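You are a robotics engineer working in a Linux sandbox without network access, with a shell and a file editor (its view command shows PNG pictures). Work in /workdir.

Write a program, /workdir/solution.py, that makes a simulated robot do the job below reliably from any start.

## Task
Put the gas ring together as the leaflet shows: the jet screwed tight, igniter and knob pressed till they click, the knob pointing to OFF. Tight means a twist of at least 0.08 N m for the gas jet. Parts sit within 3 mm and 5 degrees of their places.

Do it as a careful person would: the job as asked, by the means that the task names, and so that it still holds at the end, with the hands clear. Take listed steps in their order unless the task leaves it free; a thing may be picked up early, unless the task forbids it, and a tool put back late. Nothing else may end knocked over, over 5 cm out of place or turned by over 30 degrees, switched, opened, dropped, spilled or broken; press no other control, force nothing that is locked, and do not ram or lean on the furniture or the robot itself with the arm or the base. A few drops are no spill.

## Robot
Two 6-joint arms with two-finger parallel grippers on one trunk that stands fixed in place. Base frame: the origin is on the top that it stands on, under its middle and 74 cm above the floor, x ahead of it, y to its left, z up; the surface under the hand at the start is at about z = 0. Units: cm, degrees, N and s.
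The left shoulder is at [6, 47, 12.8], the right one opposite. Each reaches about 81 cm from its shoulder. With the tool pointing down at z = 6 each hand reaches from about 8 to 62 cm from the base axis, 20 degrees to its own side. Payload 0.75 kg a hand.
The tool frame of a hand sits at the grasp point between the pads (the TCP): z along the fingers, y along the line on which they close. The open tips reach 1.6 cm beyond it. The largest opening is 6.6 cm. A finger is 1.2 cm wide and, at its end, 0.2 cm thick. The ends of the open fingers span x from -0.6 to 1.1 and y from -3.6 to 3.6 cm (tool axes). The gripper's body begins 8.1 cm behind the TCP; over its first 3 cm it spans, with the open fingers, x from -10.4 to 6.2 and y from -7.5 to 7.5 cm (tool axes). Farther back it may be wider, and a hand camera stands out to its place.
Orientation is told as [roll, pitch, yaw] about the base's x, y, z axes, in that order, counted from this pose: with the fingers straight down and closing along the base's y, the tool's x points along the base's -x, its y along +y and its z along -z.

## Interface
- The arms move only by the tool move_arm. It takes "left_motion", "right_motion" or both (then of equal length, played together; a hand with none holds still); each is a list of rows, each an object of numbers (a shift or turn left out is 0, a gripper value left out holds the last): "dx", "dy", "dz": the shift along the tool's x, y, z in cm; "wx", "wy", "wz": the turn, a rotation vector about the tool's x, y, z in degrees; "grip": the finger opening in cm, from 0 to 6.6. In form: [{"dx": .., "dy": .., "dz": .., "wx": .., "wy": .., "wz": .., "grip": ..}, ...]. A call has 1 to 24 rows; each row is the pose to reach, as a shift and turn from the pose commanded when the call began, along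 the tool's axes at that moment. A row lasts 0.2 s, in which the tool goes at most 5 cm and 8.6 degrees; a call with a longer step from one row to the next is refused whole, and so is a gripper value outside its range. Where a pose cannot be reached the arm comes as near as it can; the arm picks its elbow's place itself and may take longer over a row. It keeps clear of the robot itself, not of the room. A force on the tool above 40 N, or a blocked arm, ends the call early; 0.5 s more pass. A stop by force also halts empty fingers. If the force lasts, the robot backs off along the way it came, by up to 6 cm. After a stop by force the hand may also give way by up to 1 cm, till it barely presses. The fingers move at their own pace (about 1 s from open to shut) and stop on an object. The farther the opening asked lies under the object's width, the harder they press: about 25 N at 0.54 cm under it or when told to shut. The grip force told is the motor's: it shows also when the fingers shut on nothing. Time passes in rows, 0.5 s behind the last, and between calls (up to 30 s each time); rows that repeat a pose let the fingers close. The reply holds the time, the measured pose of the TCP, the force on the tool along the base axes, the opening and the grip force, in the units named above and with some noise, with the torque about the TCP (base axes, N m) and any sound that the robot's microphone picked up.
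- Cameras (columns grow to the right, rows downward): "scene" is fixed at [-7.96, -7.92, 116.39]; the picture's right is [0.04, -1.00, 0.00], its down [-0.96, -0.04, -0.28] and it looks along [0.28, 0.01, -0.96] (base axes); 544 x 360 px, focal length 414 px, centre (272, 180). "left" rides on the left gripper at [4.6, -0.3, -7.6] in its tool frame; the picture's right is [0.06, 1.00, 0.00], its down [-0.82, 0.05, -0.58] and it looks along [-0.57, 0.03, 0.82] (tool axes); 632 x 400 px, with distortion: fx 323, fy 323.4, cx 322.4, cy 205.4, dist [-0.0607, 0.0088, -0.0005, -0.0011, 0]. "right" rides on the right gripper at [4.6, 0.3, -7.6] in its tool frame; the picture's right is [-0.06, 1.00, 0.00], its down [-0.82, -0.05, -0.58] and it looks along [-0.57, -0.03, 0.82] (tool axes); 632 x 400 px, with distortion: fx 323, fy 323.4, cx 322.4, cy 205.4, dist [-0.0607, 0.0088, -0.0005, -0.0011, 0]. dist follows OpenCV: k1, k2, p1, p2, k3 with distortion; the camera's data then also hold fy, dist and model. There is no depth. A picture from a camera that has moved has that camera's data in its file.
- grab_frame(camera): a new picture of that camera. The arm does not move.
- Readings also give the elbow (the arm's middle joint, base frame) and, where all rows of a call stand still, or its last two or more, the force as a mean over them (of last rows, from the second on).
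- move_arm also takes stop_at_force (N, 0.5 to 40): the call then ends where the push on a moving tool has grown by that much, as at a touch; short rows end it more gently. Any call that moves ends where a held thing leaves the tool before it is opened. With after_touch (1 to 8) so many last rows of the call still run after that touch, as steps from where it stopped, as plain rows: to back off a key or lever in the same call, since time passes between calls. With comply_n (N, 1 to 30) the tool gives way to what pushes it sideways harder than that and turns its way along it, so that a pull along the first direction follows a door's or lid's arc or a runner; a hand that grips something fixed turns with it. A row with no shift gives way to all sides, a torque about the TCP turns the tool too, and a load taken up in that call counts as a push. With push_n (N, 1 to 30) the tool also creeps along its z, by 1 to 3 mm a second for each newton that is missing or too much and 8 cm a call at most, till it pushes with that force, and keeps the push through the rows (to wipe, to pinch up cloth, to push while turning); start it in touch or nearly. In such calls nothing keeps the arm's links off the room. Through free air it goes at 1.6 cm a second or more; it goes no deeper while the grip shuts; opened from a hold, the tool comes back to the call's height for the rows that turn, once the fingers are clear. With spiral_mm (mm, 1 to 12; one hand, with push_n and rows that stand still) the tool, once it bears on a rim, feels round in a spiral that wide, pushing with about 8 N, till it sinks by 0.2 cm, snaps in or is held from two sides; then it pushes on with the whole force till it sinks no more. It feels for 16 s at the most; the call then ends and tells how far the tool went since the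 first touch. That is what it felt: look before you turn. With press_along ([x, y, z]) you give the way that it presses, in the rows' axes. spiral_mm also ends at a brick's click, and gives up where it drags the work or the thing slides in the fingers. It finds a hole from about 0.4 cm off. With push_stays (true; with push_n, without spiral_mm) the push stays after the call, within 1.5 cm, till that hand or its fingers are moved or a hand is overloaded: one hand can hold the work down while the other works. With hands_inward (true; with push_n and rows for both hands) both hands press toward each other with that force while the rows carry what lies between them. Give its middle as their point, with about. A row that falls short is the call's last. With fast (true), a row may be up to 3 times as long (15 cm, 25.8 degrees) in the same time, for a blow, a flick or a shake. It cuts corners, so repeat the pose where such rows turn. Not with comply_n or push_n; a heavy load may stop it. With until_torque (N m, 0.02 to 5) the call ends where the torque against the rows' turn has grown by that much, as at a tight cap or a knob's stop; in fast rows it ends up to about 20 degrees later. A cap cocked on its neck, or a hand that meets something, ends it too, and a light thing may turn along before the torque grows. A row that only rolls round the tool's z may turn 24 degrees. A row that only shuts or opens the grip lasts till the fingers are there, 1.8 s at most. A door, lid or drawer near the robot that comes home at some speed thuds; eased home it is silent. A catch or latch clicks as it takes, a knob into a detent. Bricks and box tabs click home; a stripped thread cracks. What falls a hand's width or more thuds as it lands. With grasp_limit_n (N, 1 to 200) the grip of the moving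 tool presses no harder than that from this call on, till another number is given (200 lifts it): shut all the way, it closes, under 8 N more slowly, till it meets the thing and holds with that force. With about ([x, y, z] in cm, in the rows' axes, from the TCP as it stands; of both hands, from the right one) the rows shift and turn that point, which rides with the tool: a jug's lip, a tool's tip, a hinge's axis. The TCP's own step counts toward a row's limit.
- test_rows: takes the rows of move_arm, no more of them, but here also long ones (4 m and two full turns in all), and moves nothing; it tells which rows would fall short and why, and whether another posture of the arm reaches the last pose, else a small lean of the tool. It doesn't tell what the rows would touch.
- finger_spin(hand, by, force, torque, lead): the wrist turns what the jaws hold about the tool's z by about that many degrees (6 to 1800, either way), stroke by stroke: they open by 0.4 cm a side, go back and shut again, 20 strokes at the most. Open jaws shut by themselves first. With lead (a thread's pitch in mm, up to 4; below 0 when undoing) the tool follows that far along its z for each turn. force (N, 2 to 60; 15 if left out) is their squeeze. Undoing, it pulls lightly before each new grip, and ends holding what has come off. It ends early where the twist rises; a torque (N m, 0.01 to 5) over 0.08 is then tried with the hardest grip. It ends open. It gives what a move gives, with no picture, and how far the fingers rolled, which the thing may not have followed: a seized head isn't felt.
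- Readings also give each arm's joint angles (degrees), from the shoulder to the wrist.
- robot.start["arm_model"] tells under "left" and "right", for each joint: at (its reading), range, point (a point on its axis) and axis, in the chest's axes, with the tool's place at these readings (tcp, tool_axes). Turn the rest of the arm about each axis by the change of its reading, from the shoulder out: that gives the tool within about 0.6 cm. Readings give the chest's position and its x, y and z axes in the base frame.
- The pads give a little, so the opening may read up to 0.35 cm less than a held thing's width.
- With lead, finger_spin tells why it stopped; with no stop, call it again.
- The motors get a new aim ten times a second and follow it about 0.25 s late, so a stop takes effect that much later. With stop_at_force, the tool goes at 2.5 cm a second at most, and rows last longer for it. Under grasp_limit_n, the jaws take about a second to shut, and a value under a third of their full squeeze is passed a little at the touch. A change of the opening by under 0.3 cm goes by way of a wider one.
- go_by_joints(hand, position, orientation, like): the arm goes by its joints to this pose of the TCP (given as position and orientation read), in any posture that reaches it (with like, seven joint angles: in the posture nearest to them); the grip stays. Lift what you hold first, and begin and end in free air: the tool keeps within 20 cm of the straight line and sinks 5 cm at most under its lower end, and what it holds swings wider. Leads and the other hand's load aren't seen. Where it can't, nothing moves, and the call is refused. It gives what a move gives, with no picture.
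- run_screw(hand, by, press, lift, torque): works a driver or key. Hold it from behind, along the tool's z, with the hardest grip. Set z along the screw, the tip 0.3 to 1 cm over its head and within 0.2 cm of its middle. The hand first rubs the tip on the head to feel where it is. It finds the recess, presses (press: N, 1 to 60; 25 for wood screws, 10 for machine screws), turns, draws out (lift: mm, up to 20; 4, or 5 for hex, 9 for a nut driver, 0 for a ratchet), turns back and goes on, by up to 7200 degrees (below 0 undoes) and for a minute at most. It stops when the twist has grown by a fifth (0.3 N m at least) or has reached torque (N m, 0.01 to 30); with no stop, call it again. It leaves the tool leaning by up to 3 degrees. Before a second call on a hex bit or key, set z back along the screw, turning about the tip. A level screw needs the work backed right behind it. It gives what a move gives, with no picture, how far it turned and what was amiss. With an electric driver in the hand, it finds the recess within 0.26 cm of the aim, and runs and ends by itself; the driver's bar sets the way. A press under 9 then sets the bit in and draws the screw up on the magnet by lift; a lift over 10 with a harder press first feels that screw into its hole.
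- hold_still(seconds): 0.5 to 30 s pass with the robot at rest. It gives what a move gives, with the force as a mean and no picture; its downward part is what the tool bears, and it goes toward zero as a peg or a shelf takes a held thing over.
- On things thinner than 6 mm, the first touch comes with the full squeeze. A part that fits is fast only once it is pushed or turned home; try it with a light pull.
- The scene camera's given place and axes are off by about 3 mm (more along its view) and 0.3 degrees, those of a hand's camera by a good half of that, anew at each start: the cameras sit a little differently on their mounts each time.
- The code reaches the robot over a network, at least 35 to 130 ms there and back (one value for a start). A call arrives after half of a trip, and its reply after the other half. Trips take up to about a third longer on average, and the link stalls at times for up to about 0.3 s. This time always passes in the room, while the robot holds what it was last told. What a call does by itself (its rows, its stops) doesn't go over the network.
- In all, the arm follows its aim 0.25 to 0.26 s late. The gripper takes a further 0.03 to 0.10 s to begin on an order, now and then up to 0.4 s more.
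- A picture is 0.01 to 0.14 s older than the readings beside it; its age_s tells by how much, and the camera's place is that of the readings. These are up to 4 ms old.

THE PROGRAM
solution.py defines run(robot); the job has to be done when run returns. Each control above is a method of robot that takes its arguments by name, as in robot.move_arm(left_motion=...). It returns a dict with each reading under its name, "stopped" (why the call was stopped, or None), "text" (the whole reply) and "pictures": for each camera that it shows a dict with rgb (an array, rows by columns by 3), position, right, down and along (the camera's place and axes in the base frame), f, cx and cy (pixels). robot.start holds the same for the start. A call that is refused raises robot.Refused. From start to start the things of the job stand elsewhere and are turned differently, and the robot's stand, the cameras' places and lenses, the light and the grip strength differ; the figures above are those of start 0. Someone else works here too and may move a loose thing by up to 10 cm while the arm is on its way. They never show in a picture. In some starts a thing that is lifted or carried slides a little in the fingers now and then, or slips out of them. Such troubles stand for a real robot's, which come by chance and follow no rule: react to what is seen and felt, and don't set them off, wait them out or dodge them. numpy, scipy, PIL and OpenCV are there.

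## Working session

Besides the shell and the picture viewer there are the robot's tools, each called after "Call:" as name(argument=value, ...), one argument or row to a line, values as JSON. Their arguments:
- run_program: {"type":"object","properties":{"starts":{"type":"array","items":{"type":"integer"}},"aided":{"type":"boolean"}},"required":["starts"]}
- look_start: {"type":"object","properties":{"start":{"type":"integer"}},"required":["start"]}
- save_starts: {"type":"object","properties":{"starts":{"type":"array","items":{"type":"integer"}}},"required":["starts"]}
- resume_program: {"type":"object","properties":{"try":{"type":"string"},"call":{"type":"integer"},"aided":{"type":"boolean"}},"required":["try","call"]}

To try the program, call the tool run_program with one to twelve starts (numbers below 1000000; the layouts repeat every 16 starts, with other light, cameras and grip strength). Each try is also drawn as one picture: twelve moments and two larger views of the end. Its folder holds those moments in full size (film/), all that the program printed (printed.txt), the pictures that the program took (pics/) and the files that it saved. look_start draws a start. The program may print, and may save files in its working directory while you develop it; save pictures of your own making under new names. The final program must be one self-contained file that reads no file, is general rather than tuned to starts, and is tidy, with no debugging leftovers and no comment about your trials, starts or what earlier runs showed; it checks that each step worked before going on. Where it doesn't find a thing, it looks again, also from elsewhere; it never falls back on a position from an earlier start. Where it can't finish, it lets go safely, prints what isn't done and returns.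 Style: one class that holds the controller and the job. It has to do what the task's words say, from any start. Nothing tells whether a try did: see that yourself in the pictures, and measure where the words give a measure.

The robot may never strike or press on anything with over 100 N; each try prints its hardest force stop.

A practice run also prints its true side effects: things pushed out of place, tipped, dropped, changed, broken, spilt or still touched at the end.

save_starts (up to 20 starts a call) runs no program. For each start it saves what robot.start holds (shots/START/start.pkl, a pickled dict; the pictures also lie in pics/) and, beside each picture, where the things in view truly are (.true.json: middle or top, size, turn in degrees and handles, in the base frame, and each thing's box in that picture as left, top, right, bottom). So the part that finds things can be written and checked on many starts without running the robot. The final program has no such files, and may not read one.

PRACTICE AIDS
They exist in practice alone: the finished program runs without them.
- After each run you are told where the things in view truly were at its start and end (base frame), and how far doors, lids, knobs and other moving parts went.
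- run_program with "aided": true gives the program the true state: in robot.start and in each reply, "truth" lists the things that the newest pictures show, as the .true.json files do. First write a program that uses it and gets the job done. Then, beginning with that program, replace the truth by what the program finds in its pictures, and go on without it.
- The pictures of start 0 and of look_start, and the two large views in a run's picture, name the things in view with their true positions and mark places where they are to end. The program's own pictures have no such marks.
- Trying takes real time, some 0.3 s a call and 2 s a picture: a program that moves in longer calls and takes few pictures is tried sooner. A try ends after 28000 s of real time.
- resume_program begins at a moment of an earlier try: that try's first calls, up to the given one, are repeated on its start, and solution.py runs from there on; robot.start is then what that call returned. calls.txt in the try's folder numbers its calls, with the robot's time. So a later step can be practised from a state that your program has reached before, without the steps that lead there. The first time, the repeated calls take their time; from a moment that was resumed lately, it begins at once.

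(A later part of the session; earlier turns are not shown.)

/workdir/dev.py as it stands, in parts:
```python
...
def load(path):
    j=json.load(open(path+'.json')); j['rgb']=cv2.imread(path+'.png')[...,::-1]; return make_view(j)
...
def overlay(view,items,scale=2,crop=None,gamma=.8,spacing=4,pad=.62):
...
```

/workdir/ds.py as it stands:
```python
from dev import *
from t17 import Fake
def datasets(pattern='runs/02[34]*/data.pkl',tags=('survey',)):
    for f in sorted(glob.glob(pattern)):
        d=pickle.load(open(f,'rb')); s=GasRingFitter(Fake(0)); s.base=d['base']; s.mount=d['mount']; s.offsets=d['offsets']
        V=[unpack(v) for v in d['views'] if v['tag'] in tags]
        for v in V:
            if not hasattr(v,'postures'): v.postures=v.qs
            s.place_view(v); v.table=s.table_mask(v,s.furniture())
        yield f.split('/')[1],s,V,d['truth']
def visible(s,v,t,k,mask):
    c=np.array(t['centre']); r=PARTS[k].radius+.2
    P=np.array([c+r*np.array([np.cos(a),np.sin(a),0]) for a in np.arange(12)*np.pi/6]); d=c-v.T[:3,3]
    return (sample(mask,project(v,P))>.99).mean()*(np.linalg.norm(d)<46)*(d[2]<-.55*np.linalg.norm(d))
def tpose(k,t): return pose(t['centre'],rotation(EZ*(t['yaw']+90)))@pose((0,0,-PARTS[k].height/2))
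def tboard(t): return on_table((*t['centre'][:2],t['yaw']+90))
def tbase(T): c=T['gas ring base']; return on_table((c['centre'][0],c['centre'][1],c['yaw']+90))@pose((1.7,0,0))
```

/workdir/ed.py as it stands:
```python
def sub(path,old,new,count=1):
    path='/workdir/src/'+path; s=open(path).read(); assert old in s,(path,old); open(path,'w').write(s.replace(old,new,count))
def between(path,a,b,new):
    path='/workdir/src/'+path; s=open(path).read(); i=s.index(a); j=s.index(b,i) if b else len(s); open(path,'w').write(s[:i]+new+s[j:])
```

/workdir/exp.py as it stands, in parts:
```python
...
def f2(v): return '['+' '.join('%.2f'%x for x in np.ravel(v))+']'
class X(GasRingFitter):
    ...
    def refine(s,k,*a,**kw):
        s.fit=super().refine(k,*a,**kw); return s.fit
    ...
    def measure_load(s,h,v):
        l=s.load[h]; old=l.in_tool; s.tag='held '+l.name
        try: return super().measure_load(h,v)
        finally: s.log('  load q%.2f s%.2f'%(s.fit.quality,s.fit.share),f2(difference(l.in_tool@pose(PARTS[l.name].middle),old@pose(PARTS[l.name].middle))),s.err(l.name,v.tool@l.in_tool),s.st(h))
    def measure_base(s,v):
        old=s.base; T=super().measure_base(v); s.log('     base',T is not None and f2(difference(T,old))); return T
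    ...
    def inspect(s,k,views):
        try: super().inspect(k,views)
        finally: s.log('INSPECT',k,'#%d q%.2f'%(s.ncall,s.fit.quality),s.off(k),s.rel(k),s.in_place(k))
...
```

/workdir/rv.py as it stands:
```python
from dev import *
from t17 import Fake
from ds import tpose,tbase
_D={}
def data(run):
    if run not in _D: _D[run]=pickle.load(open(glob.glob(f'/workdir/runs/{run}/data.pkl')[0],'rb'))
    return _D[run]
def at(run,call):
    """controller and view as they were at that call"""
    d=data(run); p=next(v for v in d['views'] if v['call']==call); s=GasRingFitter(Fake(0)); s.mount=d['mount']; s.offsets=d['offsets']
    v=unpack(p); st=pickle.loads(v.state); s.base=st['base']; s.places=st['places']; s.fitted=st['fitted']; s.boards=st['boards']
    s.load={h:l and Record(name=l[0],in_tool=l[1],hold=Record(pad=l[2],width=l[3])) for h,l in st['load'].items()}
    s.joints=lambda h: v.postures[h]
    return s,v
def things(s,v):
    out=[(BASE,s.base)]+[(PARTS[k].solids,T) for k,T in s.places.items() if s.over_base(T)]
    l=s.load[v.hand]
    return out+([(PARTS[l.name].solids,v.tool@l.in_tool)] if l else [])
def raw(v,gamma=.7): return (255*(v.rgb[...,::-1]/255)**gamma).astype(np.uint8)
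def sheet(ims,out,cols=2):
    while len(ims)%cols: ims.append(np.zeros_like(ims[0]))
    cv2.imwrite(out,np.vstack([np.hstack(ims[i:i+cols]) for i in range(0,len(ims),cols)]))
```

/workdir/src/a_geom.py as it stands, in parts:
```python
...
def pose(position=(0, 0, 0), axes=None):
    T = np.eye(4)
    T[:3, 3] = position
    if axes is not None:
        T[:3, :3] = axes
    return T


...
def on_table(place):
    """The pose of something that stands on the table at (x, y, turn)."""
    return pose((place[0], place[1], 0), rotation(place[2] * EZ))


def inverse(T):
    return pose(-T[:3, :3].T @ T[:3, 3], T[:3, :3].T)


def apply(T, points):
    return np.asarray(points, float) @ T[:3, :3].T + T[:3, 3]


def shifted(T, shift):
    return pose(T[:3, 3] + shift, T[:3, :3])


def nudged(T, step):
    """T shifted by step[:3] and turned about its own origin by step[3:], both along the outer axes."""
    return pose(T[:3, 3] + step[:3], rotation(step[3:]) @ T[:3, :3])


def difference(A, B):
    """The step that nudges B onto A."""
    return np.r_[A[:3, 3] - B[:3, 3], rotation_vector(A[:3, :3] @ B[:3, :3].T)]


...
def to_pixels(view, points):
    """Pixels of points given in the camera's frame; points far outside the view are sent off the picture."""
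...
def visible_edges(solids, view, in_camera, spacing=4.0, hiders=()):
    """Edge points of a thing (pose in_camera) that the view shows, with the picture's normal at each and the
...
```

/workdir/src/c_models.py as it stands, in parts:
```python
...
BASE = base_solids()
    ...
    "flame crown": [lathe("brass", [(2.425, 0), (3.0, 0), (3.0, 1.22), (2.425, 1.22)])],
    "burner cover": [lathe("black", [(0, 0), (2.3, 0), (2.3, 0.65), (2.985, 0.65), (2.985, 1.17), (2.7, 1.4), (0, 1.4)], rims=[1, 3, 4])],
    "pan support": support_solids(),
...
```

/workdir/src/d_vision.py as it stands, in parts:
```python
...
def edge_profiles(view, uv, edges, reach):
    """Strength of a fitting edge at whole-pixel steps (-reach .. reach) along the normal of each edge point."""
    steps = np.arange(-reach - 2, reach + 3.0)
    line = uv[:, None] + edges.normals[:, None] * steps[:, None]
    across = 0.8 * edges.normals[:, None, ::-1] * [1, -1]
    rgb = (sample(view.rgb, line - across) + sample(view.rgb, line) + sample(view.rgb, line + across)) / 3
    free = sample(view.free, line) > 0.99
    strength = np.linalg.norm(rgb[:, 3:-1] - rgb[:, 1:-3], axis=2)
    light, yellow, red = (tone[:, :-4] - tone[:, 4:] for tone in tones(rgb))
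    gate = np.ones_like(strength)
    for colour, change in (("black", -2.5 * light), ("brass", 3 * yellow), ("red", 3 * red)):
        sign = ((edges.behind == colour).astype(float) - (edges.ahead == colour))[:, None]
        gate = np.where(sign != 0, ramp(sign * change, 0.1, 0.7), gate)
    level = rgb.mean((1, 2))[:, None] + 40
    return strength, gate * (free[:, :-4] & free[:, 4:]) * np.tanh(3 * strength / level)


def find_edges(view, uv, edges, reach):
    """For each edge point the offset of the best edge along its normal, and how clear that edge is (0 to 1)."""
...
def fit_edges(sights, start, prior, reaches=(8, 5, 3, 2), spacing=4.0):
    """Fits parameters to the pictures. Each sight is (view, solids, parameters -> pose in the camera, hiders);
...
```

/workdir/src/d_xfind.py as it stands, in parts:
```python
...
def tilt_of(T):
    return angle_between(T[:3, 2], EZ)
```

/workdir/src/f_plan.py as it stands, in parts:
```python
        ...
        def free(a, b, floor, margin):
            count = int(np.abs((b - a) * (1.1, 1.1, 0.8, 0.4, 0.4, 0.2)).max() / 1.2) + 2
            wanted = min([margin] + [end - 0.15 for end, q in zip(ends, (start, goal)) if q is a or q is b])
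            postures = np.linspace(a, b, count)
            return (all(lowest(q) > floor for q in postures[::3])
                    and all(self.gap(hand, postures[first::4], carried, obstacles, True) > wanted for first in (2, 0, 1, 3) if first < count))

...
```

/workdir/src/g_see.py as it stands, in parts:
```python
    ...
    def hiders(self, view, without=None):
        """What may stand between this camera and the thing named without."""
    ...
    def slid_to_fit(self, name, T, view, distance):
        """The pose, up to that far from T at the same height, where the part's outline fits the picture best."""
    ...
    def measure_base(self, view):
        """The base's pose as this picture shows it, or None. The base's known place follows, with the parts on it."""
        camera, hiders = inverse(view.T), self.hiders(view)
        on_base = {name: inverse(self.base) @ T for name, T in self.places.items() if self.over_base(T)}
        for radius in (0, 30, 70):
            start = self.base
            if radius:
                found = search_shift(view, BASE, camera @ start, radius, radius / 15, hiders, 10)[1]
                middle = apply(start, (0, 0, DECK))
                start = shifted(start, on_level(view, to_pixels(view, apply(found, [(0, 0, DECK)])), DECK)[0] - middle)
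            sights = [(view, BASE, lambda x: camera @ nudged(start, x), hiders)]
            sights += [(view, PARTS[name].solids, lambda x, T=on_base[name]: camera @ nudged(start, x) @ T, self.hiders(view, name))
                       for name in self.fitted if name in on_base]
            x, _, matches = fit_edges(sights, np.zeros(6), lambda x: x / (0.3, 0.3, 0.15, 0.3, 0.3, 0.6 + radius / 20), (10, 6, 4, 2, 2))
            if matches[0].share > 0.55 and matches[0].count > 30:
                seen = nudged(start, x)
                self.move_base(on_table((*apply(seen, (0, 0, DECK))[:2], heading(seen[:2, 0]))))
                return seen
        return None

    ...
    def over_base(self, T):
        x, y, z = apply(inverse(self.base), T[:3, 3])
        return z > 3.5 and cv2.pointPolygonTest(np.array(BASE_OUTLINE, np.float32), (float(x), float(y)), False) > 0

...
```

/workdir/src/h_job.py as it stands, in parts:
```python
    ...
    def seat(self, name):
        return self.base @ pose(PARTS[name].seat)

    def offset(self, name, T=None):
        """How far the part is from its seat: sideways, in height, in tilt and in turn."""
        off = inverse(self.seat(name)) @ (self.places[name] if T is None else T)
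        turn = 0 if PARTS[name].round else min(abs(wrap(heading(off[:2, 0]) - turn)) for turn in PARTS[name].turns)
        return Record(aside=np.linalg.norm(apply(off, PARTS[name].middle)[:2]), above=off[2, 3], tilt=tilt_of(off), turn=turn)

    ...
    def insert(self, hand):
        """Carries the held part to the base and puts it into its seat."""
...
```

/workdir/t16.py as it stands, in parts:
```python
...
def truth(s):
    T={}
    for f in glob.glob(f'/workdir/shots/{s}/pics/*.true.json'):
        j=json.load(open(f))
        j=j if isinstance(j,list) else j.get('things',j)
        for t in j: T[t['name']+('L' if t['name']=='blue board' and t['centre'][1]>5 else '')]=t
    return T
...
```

```bash
cd /workdir; cat > t47.py <<'EOF'
from rv import *
import exp
ims=[]
for run in ('026_start9','026_start2'):
  d=data(run); n=0
  for p in d['views']:
    s,v=at(run,p['call'])
    if COVER in s.places and s.over_base(s.places[COVER]) and not s.load[v.hand] and n<3:
        n+=1; s.places[COVER]=shifted(s.seat(COVER),(0,0,.1))
        try: s.inspect(COVER,[v]); o=s.offset(COVER); r='aside %.2f above %.2f tilt %.1f'%(o.aside,o.above,o.tilt)
        except Trouble as e: r=str(e)
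        seen=s.measure_base(v); f=s.refine(COVER,seen@inverse(s.base)@s.places[COVER],[v],(.25,.25,.25,3,3,5))
        print(run,p['call'],r,'q%.2f'%f.quality,s.offset(CROWN).above,s.offset(BODY).above)
        ims.append(overlay(v,[(PARTS[COVER].solids,f.T)],crop=400,gamma=.6,pad=.8))
sheet(ims,'v/a.png',3)
EOF
python3 t47.py
```

```text
026_start9 384 the burner cover does not show where it was put q0.34 0.023231775072344973 -0.007384799687798704
026_start9 386 the burner cover does not show where it was put q0.30 0.023231775072344973 -0.007384799687798704
026_start9 388 aside 0.03 above 0.14 tilt 0.4 q0.50 0.023231775072344973 -0.007384799687798704
026_start2 528 aside 0.38 above 0.04 tilt 0.3 q0.73 0.0068068204670845844 0.0069431991650015235
026_start2 530 aside 0.29 above 0.02 tilt 0.2 q0.69 0.0068068204670845844 0.0069431991650015235
026_start2 532 the burner cover does not show where it was put q0.40 0.0068068204670845844 0.0069431991650015235
```

View /workdir/v/a.png

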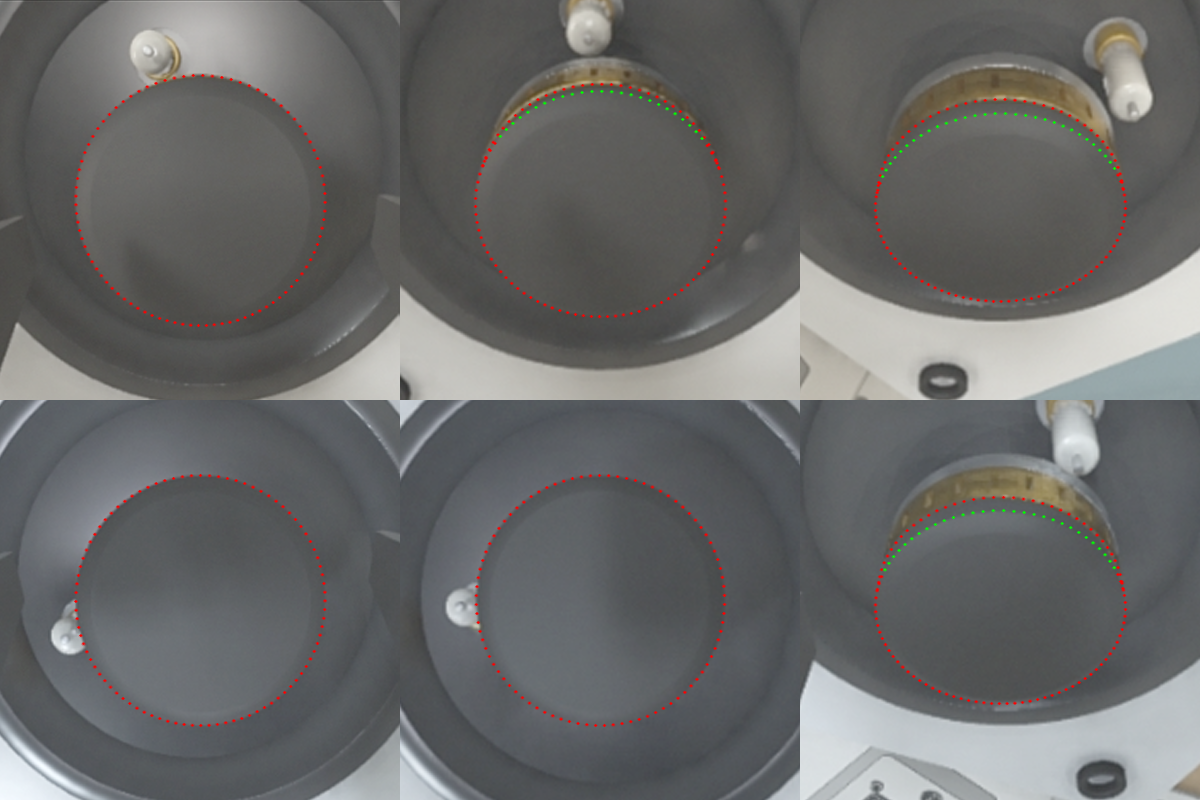

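```bash
cd /workdir; grep -h "INSPECT" runs/026_start2/log.txt runs/026_start9/log.txt | head -24 | cut -c1-150; awk '/CHECKPOINT 479/{f=1} f{print; n++} n>42{exit}' runs/026_start2/log.txt | cut -c1-170
```

```text
INSPECT gas jet #109 q0.82 SEEN [0.03 -0.03 0.31] y30.2 t0.9 TRUE [0.00 0.00 0.35] y-16.0 t0 True
INSPECT gas jet #120 q0.69 SEEN [0.03 0.04 0.11] y-0.0 t1.1 TRUE [0.00 0.00 0.25] y176.0 t0 True
INSPECT drip bowl #350 q0.57 SEEN [0.03 -0.14 -0.03] y0.6 t0.3 TRUE [0.00 -0.10 0.12] y0.0 t0 True
INSPECT igniter #383 q0.79 SEEN [0.00 0.04 0.12] y44.8 t0.4 TRUE [-0.01 0.00 0.06] y129.0 t0 True
INSPECT burner body #421 q0.80 SEEN [-0.00 -0.02 0.01] y30.6 t0.2 TRUE [0.00 0.00 0.04] y56.0 t0 True
INSPECT flame crown #479 q0.74 SEEN [0.03 0.03 0.01] y45.5 t0.1 TRUE [0.00 0.10 0.06] y269.0 t0 True
INSPECT burner cover #528 q0.34 SEEN [0.06 0.16 0.31] y-150.7 t3.1 TRUE [0.00 -0.10 0.05] y196.0 t0 False
INSPECT gas jet #113 q0.71 SEEN [-0.01 0.00 0.41] y-59.5 t1.6 TRUE [0.00 0.00 0.35] y174.0 t0 True
INSPECT gas jet #132 q0.76 SEEN [-0.00 0.01 -0.09] y-0.0 t0.9 TRUE [0.00 0.00 0.05] y172.0 t0 True
INSPECT gas jet #137 q0.65 SEEN [-0.00 -0.00 0.04] y0.8 t1.1 TRUE [0.00 0.00 0.05] y172.0 t0 True
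INSPECT gas jet #153 q0.79 SEEN [0.00 0.02 -0.07] y-0.0 t0.7 TRUE [0.00 0.00 0.05] y171.0 t0 True
INSPECT drip bowl #189 q0.57 SEEN [-0.01 0.10 -0.08] y-0.7 t0.9 TRUE [0.00 0.20 0.12] y0.0 t0 True
INSPECT igniter #226 q0.60 SEEN [-0.04 0.03 0.00] y180.0 t1.1 TRUE [-0.01 0.10 0.06] y-16.0 t0 True
INSPECT burner body #264 q0.74 SEEN [-0.02 -0.03 -0.01] y-16.0 t0.1 TRUE [0.00 0.00 0.04] y99.0 t0 True
INSPECT flame crown #305 q0.72 SEEN [0.02 0.04 0.02] y-29.9 t0.2 TRUE [0.00 0.10 0.06] y219.0 t0 True
INSPECT burner cover #384 q0.29 SEEN [0.07 0.06 0.26] y-15.2 t4.1 TRUE [0.10 0.10 0.05] y82.0 t0 False
CHECKPOINT 479 burner cover t=757 real=1048
located burner cover #483 [21.27 -40.90 -0.04] err[-0.73 -0.09 -0.04] T1/0
approach burner cover right tilt 15 cost 1.7 pad [0.35 1.05] goal [36.38 3.82 8.05] T0 real=1056
  down q0.79 err[-0.71 -0.12 -0.01] T0/0 miss [-0.05 -0.04 -0.02 0.01 0.35 0.23] #491 F[1.00 0.70 0.60] w6.61
  load q0.94 s1.00 [0.03 -0.00 0.01 0.09 -0.10 0.05] err[-0.76 -0.06 0.03] T0/0 #494 F[-0.40 1.70 -4.40] w5.91
  load q0.37 s0.43 [-0.02 -0.01 0.00 0.06 -3.76 0.05] err[-0.39 -0.19 0.05] T4/0 #497 F[0.90 2.00 -1.00] w5.91
     base [-0.06 0.10 -0.04 -0.24 -0.33 0.45]
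      SEEN [0.16 -0.19 2.85] y-150.5 t3.7 TRUE [0.10 0.00 2.65] y196.0 t0
  load q0.56 s0.59 [0.14 0.02 0.07 1.09 -16.41 1.00] err[-0.29 -0.01 -0.01] T16/4 #505 F[2.30 3.40 -1.50] w5.91
     base [0.05 -0.04 -0.01 -0.22 -0.08 0.01]
      SEEN [0.05 0.10 1.25] y-151.8 t16.4 TRUE [0.00 0.10 1.25] y196.0 t4
  lined up [0.04 0.01 0.97 0.12 0.46 0.11] #510 F[0.80 -0.60 1.30] w5.91
  lowered 0.71 [0.08 0.08 0.72 0.46 -0.14 -0.04] #511 F[-0.70 0.30 3.00] w5.91 TRUE [0.00 0.10 0.65] y198.0 t13
    #512 t=804.8 ['the right tool went since the first touch: [-0.1, -0.25, -0.53]', 'stopped in row 2 (right hand): it sank and bears again, or is held from two sides; t
  SPIRAL [-0.10 -0.23 -0.55 0.09 0.24 -0.10] #512 F[1.00 -0.30 0.10] w5.91 TRUE [-0.10 -0.20 0.15] y197.0 t2
  load q0.45 s0.52 [-0.26 -0.01 -0.10 0.07 10.94 0.06] err[-0.37 -0.25 -0.07] T11/2 #513 F[1.00 -0.30 0.10] w5.91
     base [0.01 -0.06 0.01 -0.07 -0.23 -0.41]
      SEEN [-0.06 -0.35 0.08] y-150.0 t11.3 TRUE [-0.10 -0.20 0.15] y197.0 t2
  press_home False #513 F[1.00 -0.30 0.10] w5.91
  load q0.49 s0.57 [0.00 0.00 -0.00 0.04 0.66 0.03] err[-0.34 -0.33 -0.01] T11/2 #516 F[1.50 1.70 -0.70] w5.91
     base [0.05 -0.00 0.03 -0.20 -0.10 0.21]
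      SEEN [-0.21 -0.57 0.41] y-150.1 t10.8 TRUE [-0.20 -0.30 0.45] y197.0 t2
  load q0.59 s0.69 [-0.01 0.00 -0.01 0.02 0.72 0.01] err[-0.34 -0.31 0.04] T1/10 #518 F[-2.60 -4.60 -3.00] w5.91
     base [-0.04 -0.03 0.01 -0.29 0.06 0.13]
      SEEN [0.11 -0.04 1.47] y-150.2 t0.9 TRUE [0.10 0.20 1.45] y197.0 t10
  lined up [0.02 0.02 0.80 0.00 0.20 -0.09] #521 F[-1.10 -2.50 -2.40] w5.91
  lowered 0.25 [0.04 0.38 0.26 1.17 -0.44 -0.20] #523 F[1.00 1.80 1.80] w5.91 TRUE [0.00 0.60 0.25] y197.0 t9
  load q0.55 s0.65 [-0.00 0.00 -0.02 0.09 2.37 0.05] err[-0.33 -0.29 0.03] T3/9 #524 F[1.00 1.80 1.80] w5.91
     base [0.01 0.09 0.00 -0.75 -0.13 0.55]
      SEEN [0.07 0.17 0.29] y-150.8 t4.0 TRUE [0.00 0.60 0.25] y197.0 t9
  press_home True #524 F[1.00 1.80 1.80] w5.91
     base [0.06 -0.09 0.07 -0.70 -0.49 -0.23]
INSPECT burner cover #528 q0.34 SEEN [0.06 0.16 0.31] y-150.7 t3.1 TRUE [0.00 -0.10 0.05] y196.0 t0 False
!! TROUBLE in try_part #528 the burner cover does not show where it was put
  examine failed burner cover #532 2 [36.39 4.25 8.36] err[-0.32 0.31 0.26] T3/0
  search burner cover #532-594 False 
  search burner cover #594-666 False 
  search burner cover #666-722 False 
  search burner cover #722-794 False 
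  search burner cover #794-849 False 
  search burner cover #849-918 False 
!! TROUBLE in try_part #918 the burner cover was not found
  examine failed burner cover #922 2 [36.39 4.25 8.36] err[-0.32 0.31 0.26] T3/0
```

```bash
cd /workdir; cat > t48.py <<'EOF'
from rv import *
import exp,dev
def relerr(v,s,seen,T,k=COVER):
    t=v.truth[k]; c=v.truth['gas ring base']; B=on_table((c['centre'][0],c['centre'][1],c['yaw']+90))@pose((1.7,0,0))
    return exp.f2(apply(inverse(seen)@T,PARTS[k].middle)-apply(inverse(B),t['centre']))+' t%.0f/%s'%(tilt_of(inverse(seen)@T),t['tilt'])
ims=[]
for run in ('026_start9','026_start2'):
  d=data(run); n=0
  for p in d['views']:
    s,v=at(run,p['call']); l=s.load[v.hand]
    if COVER in s.places and s.over_base(s.places[COVER]) and not l and n<5 and to_pixels(v,apply(inverse(v.T),s.seat(COVER)[:3,3]))[0]>0 and np.linalg.norm(v.T[:3,3]-s.seat(COVER)[:3,3])<24:
        n+=1; s.places[COVER]=shifted(s.seat(COVER),(0,0,.1)); seen=s.measure_base(v)
        if seen is None: continue
        T=seen@inverse(s.base)@s.places[COVER]
        for T in (T,shifted(T,(.2,.2,.2)),s.slid_to_fit(COVER,T,v,.7)[1]):
            f=s.refine(COVER,T,[v],(.25,.25,.25,3,3,5)); print(run,p['call'],'q%.2f'%f.quality,relerr(v,s,seen,f.T))
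        ims.append(overlay(v,[(PARTS[COVER].solids,f.T)],crop=400,gamma=.5,pad=.8,spacing=14))
    elif l and l.name==COVER and s.over_base(v.tool):
        try: f=s.measure_load(v.hand,v)
        except Trouble as e: print(p['call'],e); continue
        seen=s.measure_base(v)
        if seen is not None: print(run,p['call'],'HELD q%.2f'%f.quality,relerr(v,s,seen,f.T))
sheet(ims,'v/a.png',4)
EOF
python3 t48.py
```

```text
026_start9 320 HELD q0.66 [0.01 -0.03 0.06] t0/1
026_start9 323 HELD q0.63 [-0.06 -0.02 0.06] t0/0
026_start9 329 HELD q0.37 [-0.04 0.03 0.08] t1/2
026_start9 332 HELD q0.55 [-0.18 0.02 -0.11] t13/1
026_start9 335 HELD q0.57 [-0.02 0.22 0.03] t1/20
026_start9 343 HELD q0.49 [0.00 0.05 0.02] t0/1
026_start9 371 HELD q0.59 [0.00 0.00 0.03] t0/0
026_start9 376 HELD q0.49 [0.02 -0.04 0.02] t1/1
026_start9 380 HELD q0.47 [-0.05 -0.04 0.08] t1/1
026_start9 384 q0.34 [-0.05 -0.04 0.05] t0/0
026_start9 384 q0.33 [-0.04 -0.04 0.09] t0/0
026_start9 384 q0.34 [-0.05 -0.04 0.05] t0/0
026_start9 386 q0.30 [-0.05 -0.04 0.05] t0/0
026_start9 386 q0.29 [-0.09 -0.01 0.13] t0/0
026_start9 386 q0.31 [-0.04 -0.04 0.03] t1/0
026_start9 388 q0.50 [-0.10 -0.13 0.09] t0/0
026_start9 388 q0.41 [-0.15 -0.13 0.50] t7/0
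026_start9 388 q0.50 [-0.09 -0.13 0.09] t0/0
026_start9 390 q0.64 [-0.03 -0.14 0.03] t0/0
026_start9 390 q0.63 [-0.00 -0.17 0.09] t0/0
026_start9 390 q0.62 [-0.02 -0.15 0.05] t0/0
026_start2 497 HELD q0.82 [0.07 -0.17 0.10] t0/0
026_start2 505 HELD q0.73 [0.04 -0.09 -0.01] t2/4
026_start2 513 HELD q0.61 [0.06 -0.07 -0.01] t1/2
026_start2 516 HELD q0.58 [0.02 -0.23 -0.03] t10/2
026_start2 518 HELD q0.69 [0.03 -0.23 0.04] t0/10
026_start2 524 HELD q0.60 [0.07 -0.38 0.01] t2/9
026_start2 528 q0.25 [0.08 -0.04 0.05] t0/0
026_start2 528 q0.17 [0.14 0.16 0.29] t0/0
026_start2 528 q0.73 [0.06 -0.27 -0.01] t0/0
026_start2 530 q0.78 [0.06 -0.19 -0.03] t0/0
026_start2 530 q0.31 [0.12 0.01 0.27] t0/0
026_start2 530 q0.77 [0.06 -0.19 -0.02] t0/0
026_start2 532 q0.39 [0.04 -0.15 0.13] t0/0
026_start2 532 q0.12 [0.03 0.25 0.22] t2/0
026_start2 532 q0.38 [0.04 -0.15 0.13] t0/0
```

View /workdir/v/a.png

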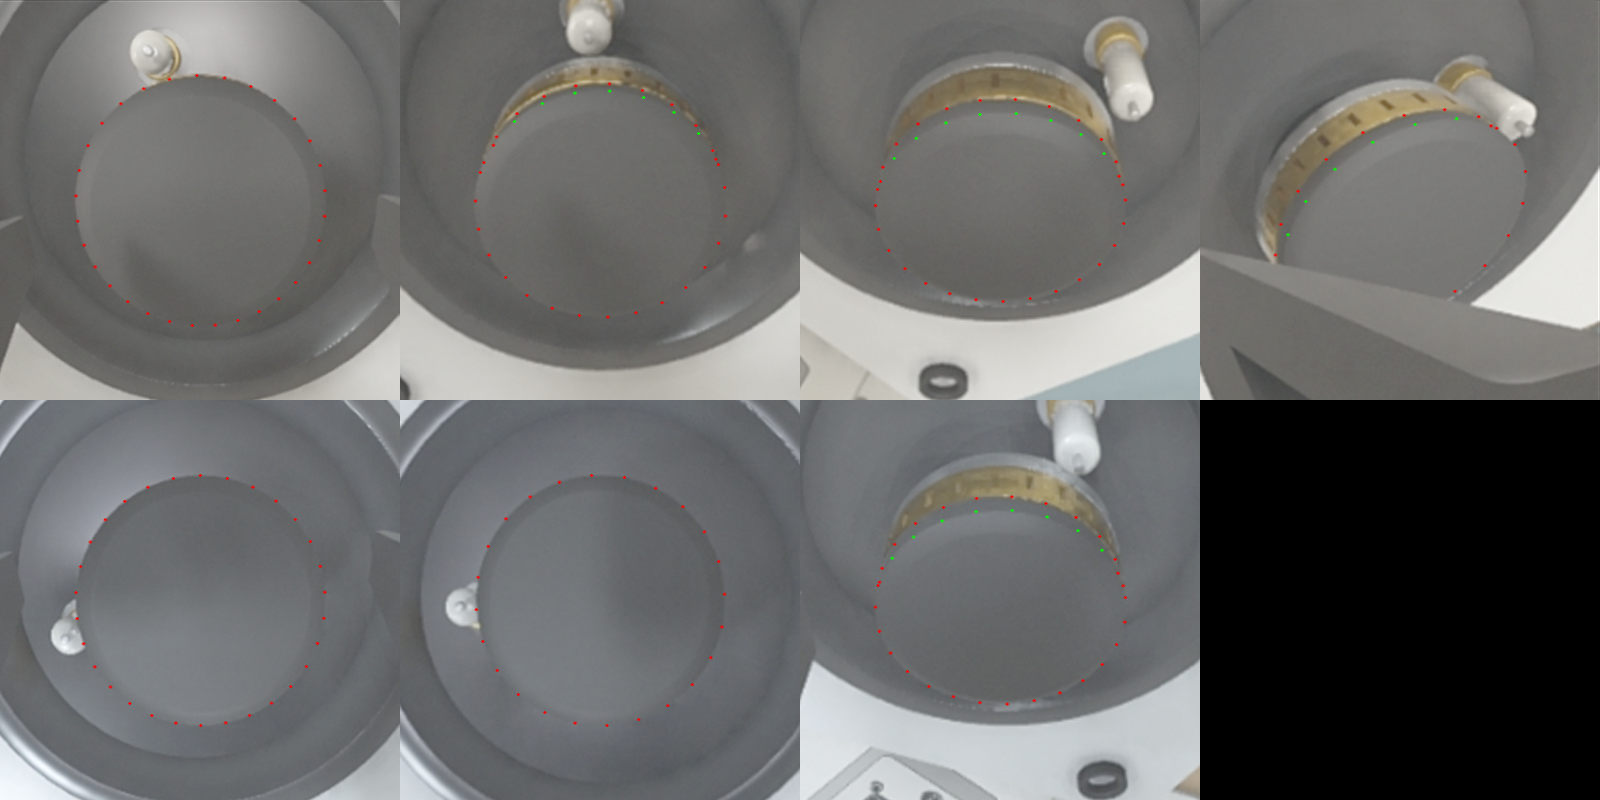

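```bash
cd /workdir; cat > /tmp/t.py <<'EOF'
import sys; sys.path.insert(0,'/workdir')
from rv import *
import exp
ims=[]
for c in (505,524,528,532):
    s,v=at('026_start2',c); b0=s.base; print(c,[ (k,exp.f2(apply(inverse(tbase(v.truth)),v.truth[k]['centre']))) for k in (BOWL,BODY,CROWN,COVER)],v.truth['gas ring base']['centre'],v.truth['gas ring base']['yaw'])
    seen=s.measure_base(v); print(' with',difference(seen,tbase(v.truth)))
    s,v=at('026_start2',c); s.fitted=[]; seen2=s.measure_base(v); print(' without',None if seen2 is None else difference(seen2,tbase(v.truth)))
    ims.append(overlay(v,[(BASE,seen),(PARTS[BOWL].solids,seen@inverse(s.base)@s.places[BOWL])],scale=1.4,spacing=10,gamma=.6))
sheet(ims,'v/a.png',2)
EOF
python3 /tmp/t.py
```

```text
505 [('drip bowl', '[0.00 0.00 5.50]'), ('burner body', '[0.00 0.00 6.30]'), ('flame crown', '[0.00 0.10 8.10]'), ('burner cover', '[0.00 0.10 10.00]')] [35.0, 4.0, 3.8] -90.0
 with [-0.37 -0.09 -0.01 -0.22 -0.07  0.3 ]
 without [-0.33 -0.14 -0.01  0.13 -0.1  -0.01]
524 [('drip bowl', '[0.00 0.10 5.50]'), ('burner body', '[0.00 0.20 6.50]'), ('flame crown', '[0.00 0.50 8.20]'), ('burner cover', '[0.00 0.60 9.00]')] [35.0, 4.0, 3.8] -90.0
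 with [-0.37 -0.01  0.   -0.75 -0.14  0.78]
 without [-0.36 -0.16 -0.01  0.09 -0.03 -0.04]
528 [('drip bowl', '[0.00 0.10 5.50]'), ('burner body', '[0.00 0.00 6.30]'), ('flame crown', '[0.00 -0.10 8.10]'), ('burner cover', '[0.00 -0.10 8.80]')] [35.0, 4.0, 3.8] -90.0
 with [-0.32 -0.02  0.07 -0.7  -0.49  0.55]
 without [-0.31 -0.11  0.03 -0.03 -0.27  0.07]
532 [('drip bowl', '[0.00 0.10 5.50]'), ('burner body', '[0.00 0.00 6.30]'), ('flame crown', '[0.00 -0.10 8.10]'), ('burner cover', '[0.00 -0.10 8.80]')] [35.0, 4.0, 3.8] -90.0
 with [-0.31 -0.14 -0.08 -0.47 -0.6  -0.56]
 without [-0.33 -0.22 -0.   -0.14 -0.   -0.09]
```

View /workdir/v/a.png

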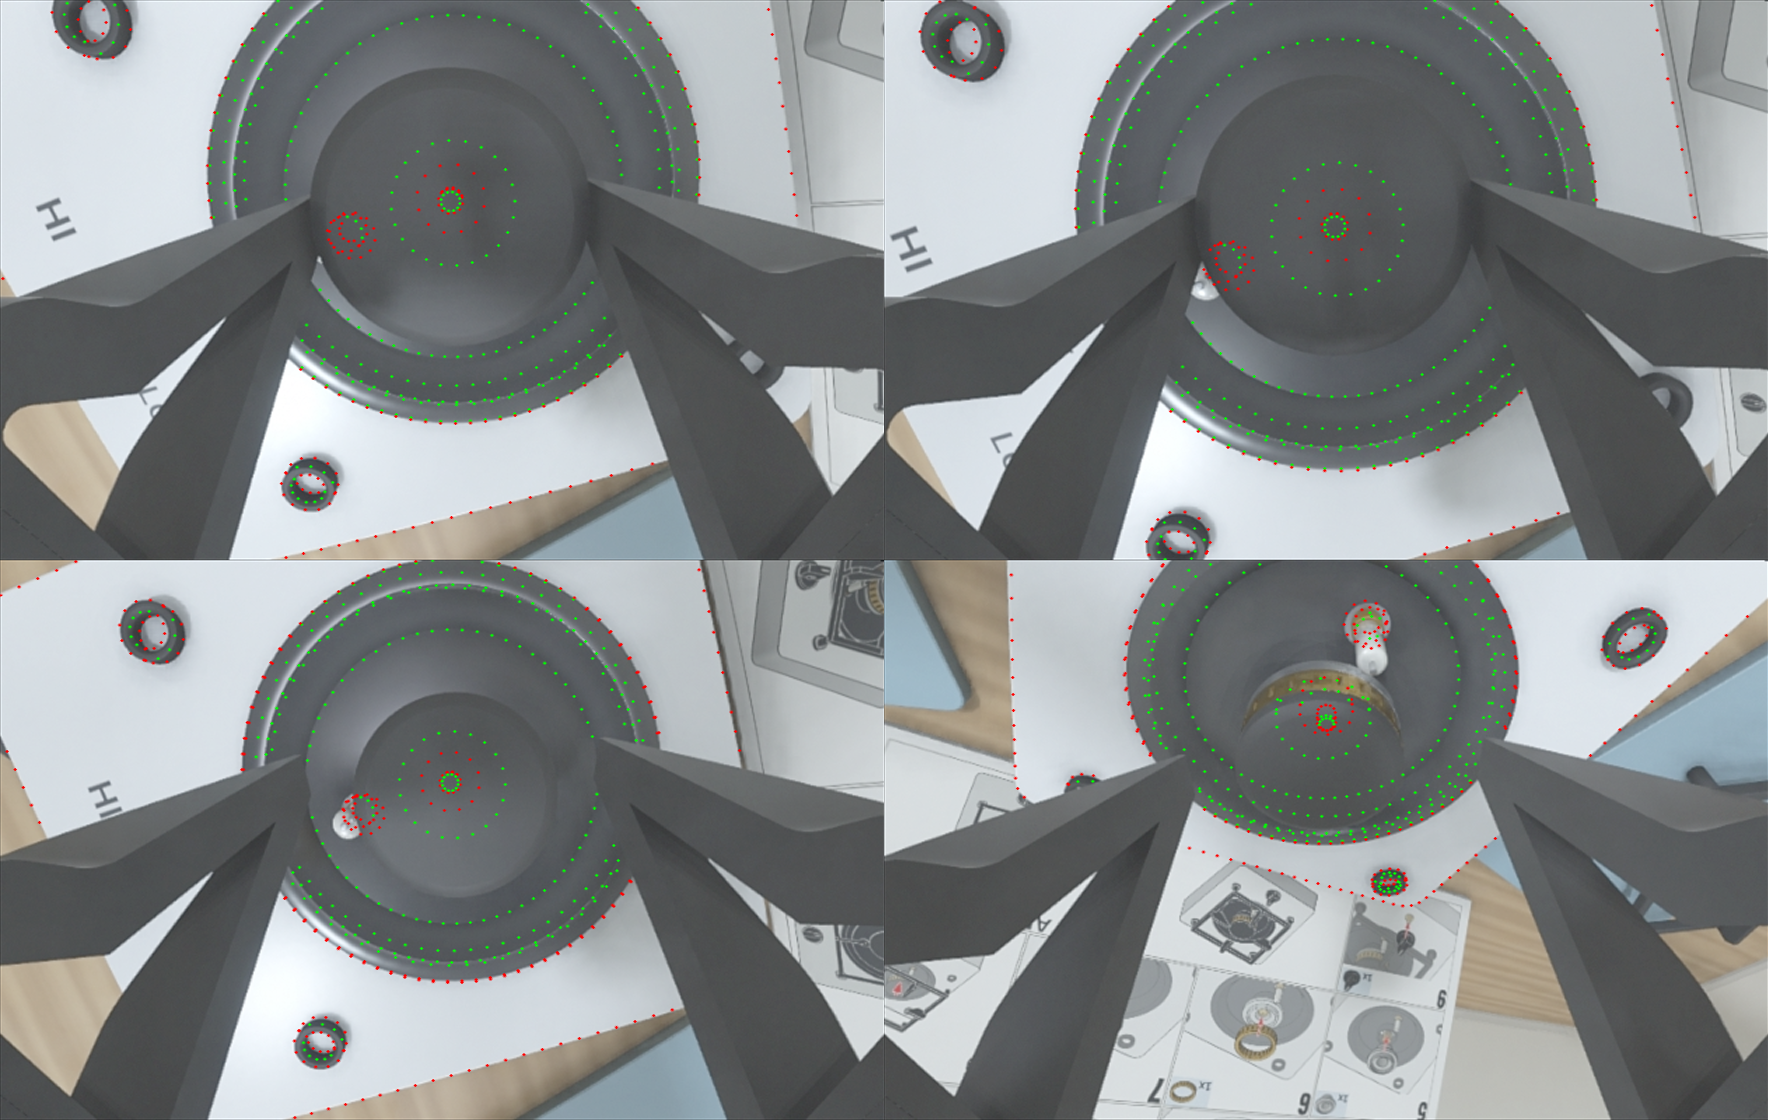

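```bash
cd /workdir; cat > /tmp/e3.py <<'EOF'
import sys; sys.path.insert(0,'/workdir')
from ed import *
sub('g_see.py','''        on_base = {name: inverse(self.base) @ T for name, T in self.places.items() if self.over_base(T)}
''','')
between('g_see.py','''            sights = [(view, BASE, lambda x: camera @ nudged(start, x), hiders)]''','''                seen = nudged(start, x)''','''            x, _, (match,) = fit_edges([(view, BASE, lambda x: camera @ nudged(start, x), hiders)], np.zeros(6),
                                       lambda x: x / (0.3, 0.3, 0.15, 0.3, 0.3, 0.6 + radius / 20), (10, 6, 4, 2, 2))
            if match.share > 0.55 and match.count > 30:
''')
sub('d_vision.py','''    level = rgb.mean((1, 2))[:, None] + 40
    return strength, gate * (free[:, :-4] & free[:, 4:]) * np.tanh(3 * strength / level)''','''    faint = edges.open & (edges.behind == "black") & (edges.ahead == "black")
    gain = np.where(faint, 7, 3) / (rgb.mean((1, 2)) + 40)
    return strength, gate * (free[:, :-4] & free[:, 4:]) * np.tanh(gain[:, None] * strength)''')
sub('c_models.py','(2.7, 1.4), (0, 1.4)], rims=[1, 3, 4])','(2.7, 1.4), (0, 1.4)], rims=[1, 3, 4, 5])')
EOF
python3 /tmp/e3.py; python3 t48.py
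```

```text
026_start9 320 HELD q0.58 [0.02 -0.04 0.07] t0/1
026_start9 323 HELD q0.55 [-0.06 -0.04 0.06] t0/0
026_start9 329 HELD q0.35 [-0.05 0.01 0.07] t2/2
026_start9 332 HELD q0.56 [-0.05 -0.04 0.07] t0/1
026_start9 335 HELD q0.52 [-0.12 0.01 0.08] t1/20
026_start9 343 HELD q0.61 [-0.06 0.03 -1.11] t1/1
026_start9 371 HELD q0.50 [-0.00 -0.02 0.03] t0/0
026_start9 376 HELD q0.45 [0.04 -0.06 0.03] t1/1
026_start9 380 HELD q0.44 [-0.04 -0.06 0.10] t0/1
026_start9 384 q0.34 [-0.05 -0.05 0.06] t0/0
026_start9 384 q0.34 [-0.05 -0.05 0.08] t0/0
026_start9 384 q0.34 [-0.05 -0.05 0.06] t0/0
026_start9 386 q0.30 [-0.03 -0.05 0.04] t0/0
026_start9 386 q0.30 [-0.06 -0.03 0.12] t0/0
026_start9 386 q0.31 [-0.02 -0.05 0.02] t1/0
026_start9 388 q0.51 [-0.07 -0.14 0.11] t1/0
026_start9 388 q0.44 [-0.04 -0.11 0.17] t2/0
026_start9 388 q0.51 [-0.06 -0.14 0.10] t1/0
026_start9 390 q0.56 [-0.00 -0.15 0.02] t0/0
026_start9 390 q0.57 [0.02 -0.18 0.08] t1/0
026_start9 390 q0.56 [0.00 -0.16 0.04] t0/0
026_start2 497 HELD q0.63 [0.01 -0.06 0.09] t0/0
026_start2 505 HELD q0.59 [0.01 0.01 -0.01] t2/4
026_start2 513 HELD q0.57 [-0.02 0.01 0.01] t1/2
026_start2 516 HELD q0.50 [0.00 -0.14 -0.02] t10/2
026_start2 518 HELD q0.57 [0.01 -0.12 0.03] t0/10
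026_start2 524 HELD q0.53 [0.04 -0.10 0.02] t1/9
026_start2 528 q0.66 [0.03 -0.08 0.03] t0/0
026_start2 528 q0.37 [0.06 0.16 0.19] t0/0
026_start2 528 q0.66 [0.03 -0.08 0.03] t0/0
026_start2 530 q0.56 [0.02 -0.03 0.06] t0/0
026_start2 530 q0.55 [0.02 -0.03 0.06] t0/0
026_start2 530 q0.56 [0.02 -0.03 0.06] t0/0
026_start2 532 q0.39 [-0.05 -0.04 0.07] t1/0
026_start2 532 q0.18 [0.22 0.24 0.12] t2/0
026_start2 532 q0.40 [-0.07 -0.05 0.10] t0/0
```

```bash
cd /workdir; cat > /tmp/t.py <<'EOF'
import sys; sys.path.insert(0,'/workdir')
from rv import *
import exp
for run,c in (('026_start9',384),('026_start9',386),('026_start2',532)):
    s,v=at(run,c); s.places[COVER]=shifted(s.seat(COVER),(0,0,.1)); seen=s.measure_base(v)
    f=s.refine(COVER,seen@inverse(s.base)@s.places[COVER],[v],(.25,.25,.25,3,3,5)); C=inverse(v.T)@f.T
    e=visible_edges(PARTS[COVER].solids,v,C,2.5,s.hiders(v,COVER)); uv=to_pixels(v,apply(C,e.points)); o,sc=find_edges(v,uv,e,2)
    key=np.array([f'{a}|{b}|{int(op)}|z{z:.2f}' for a,b,op,z in zip(e.behind,e.ahead,e.open,e.points[:,2])])
    print(c,f.quality)
    for k in np.unique(key): m=key==k; print('  ',k,m.sum(),'score %.2f'%sc[m].mean(),'|off| %.2f'%np.abs(o[m]).mean())
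EOF
python3 /tmp/t.py
```

```text
384 0.33889385420142665
   black|black|0|z1.40 90 score 0.08 |off| 1.39
   black|black|1|z1.17 62 score 0.67 |off| 0.23
   |black|1|z1.17 28 score 0.14 |off| 1.39
386 0.30454857001393926
   black|black|0|z1.17 26 score 0.44 |off| 0.79
   black|black|0|z1.40 90 score 0.17 |off| 1.63
   black|black|1|z0.65 2 score 0.74 |off| 0.43
   black|black|1|z0.91 1 score 0.59 |off| 0.76
   black|black|1|z1.08 1 score 0.28 |off| 0.39
   black|black|1|z1.17 45 score 0.45 |off| 0.36
   |black|0|z1.17 5 score 0.00 |off| 1.91
   |black|1|z0.65 31 score 0.35 |off| 1.08
   |black|1|z0.91 1 score 0.00 |off| 1.50
   |black|1|z1.08 1 score 0.00 |off| 1.50
   |black|1|z1.17 14 score 0.00 |off| 1.50
532 0.3912382731951561
   black|black|0|z1.17 33 score 0.40 |off| 0.74
   black|black|0|z1.40 90 score 0.28 |off| 1.32
   black|black|1|z0.65 5 score 0.37 |off| 0.64
   black|black|1|z0.74 1 score 0.22 |off| 0.81
   black|black|1|z0.91 1 score 0.22 |off| 0.60
   black|black|1|z1.08 1 score 0.29 |off| 0.41
   black|black|1|z1.17 54 score 0.68 |off| 0.38
   black||1|z0.74 1 score 0.11 |off| 0.21
   black||1|z0.91 1 score 0.11 |off| 0.29
   black||1|z1.08 1 score 0.10 |off| 0.18
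   |black|0|z1.17 2 score 0.16 |off| 0.37
   |black|1|z0.65 33 score 0.32 |off| 1.18
   |black|1|z1.17 1 score 0.08 |off| 0.21
```

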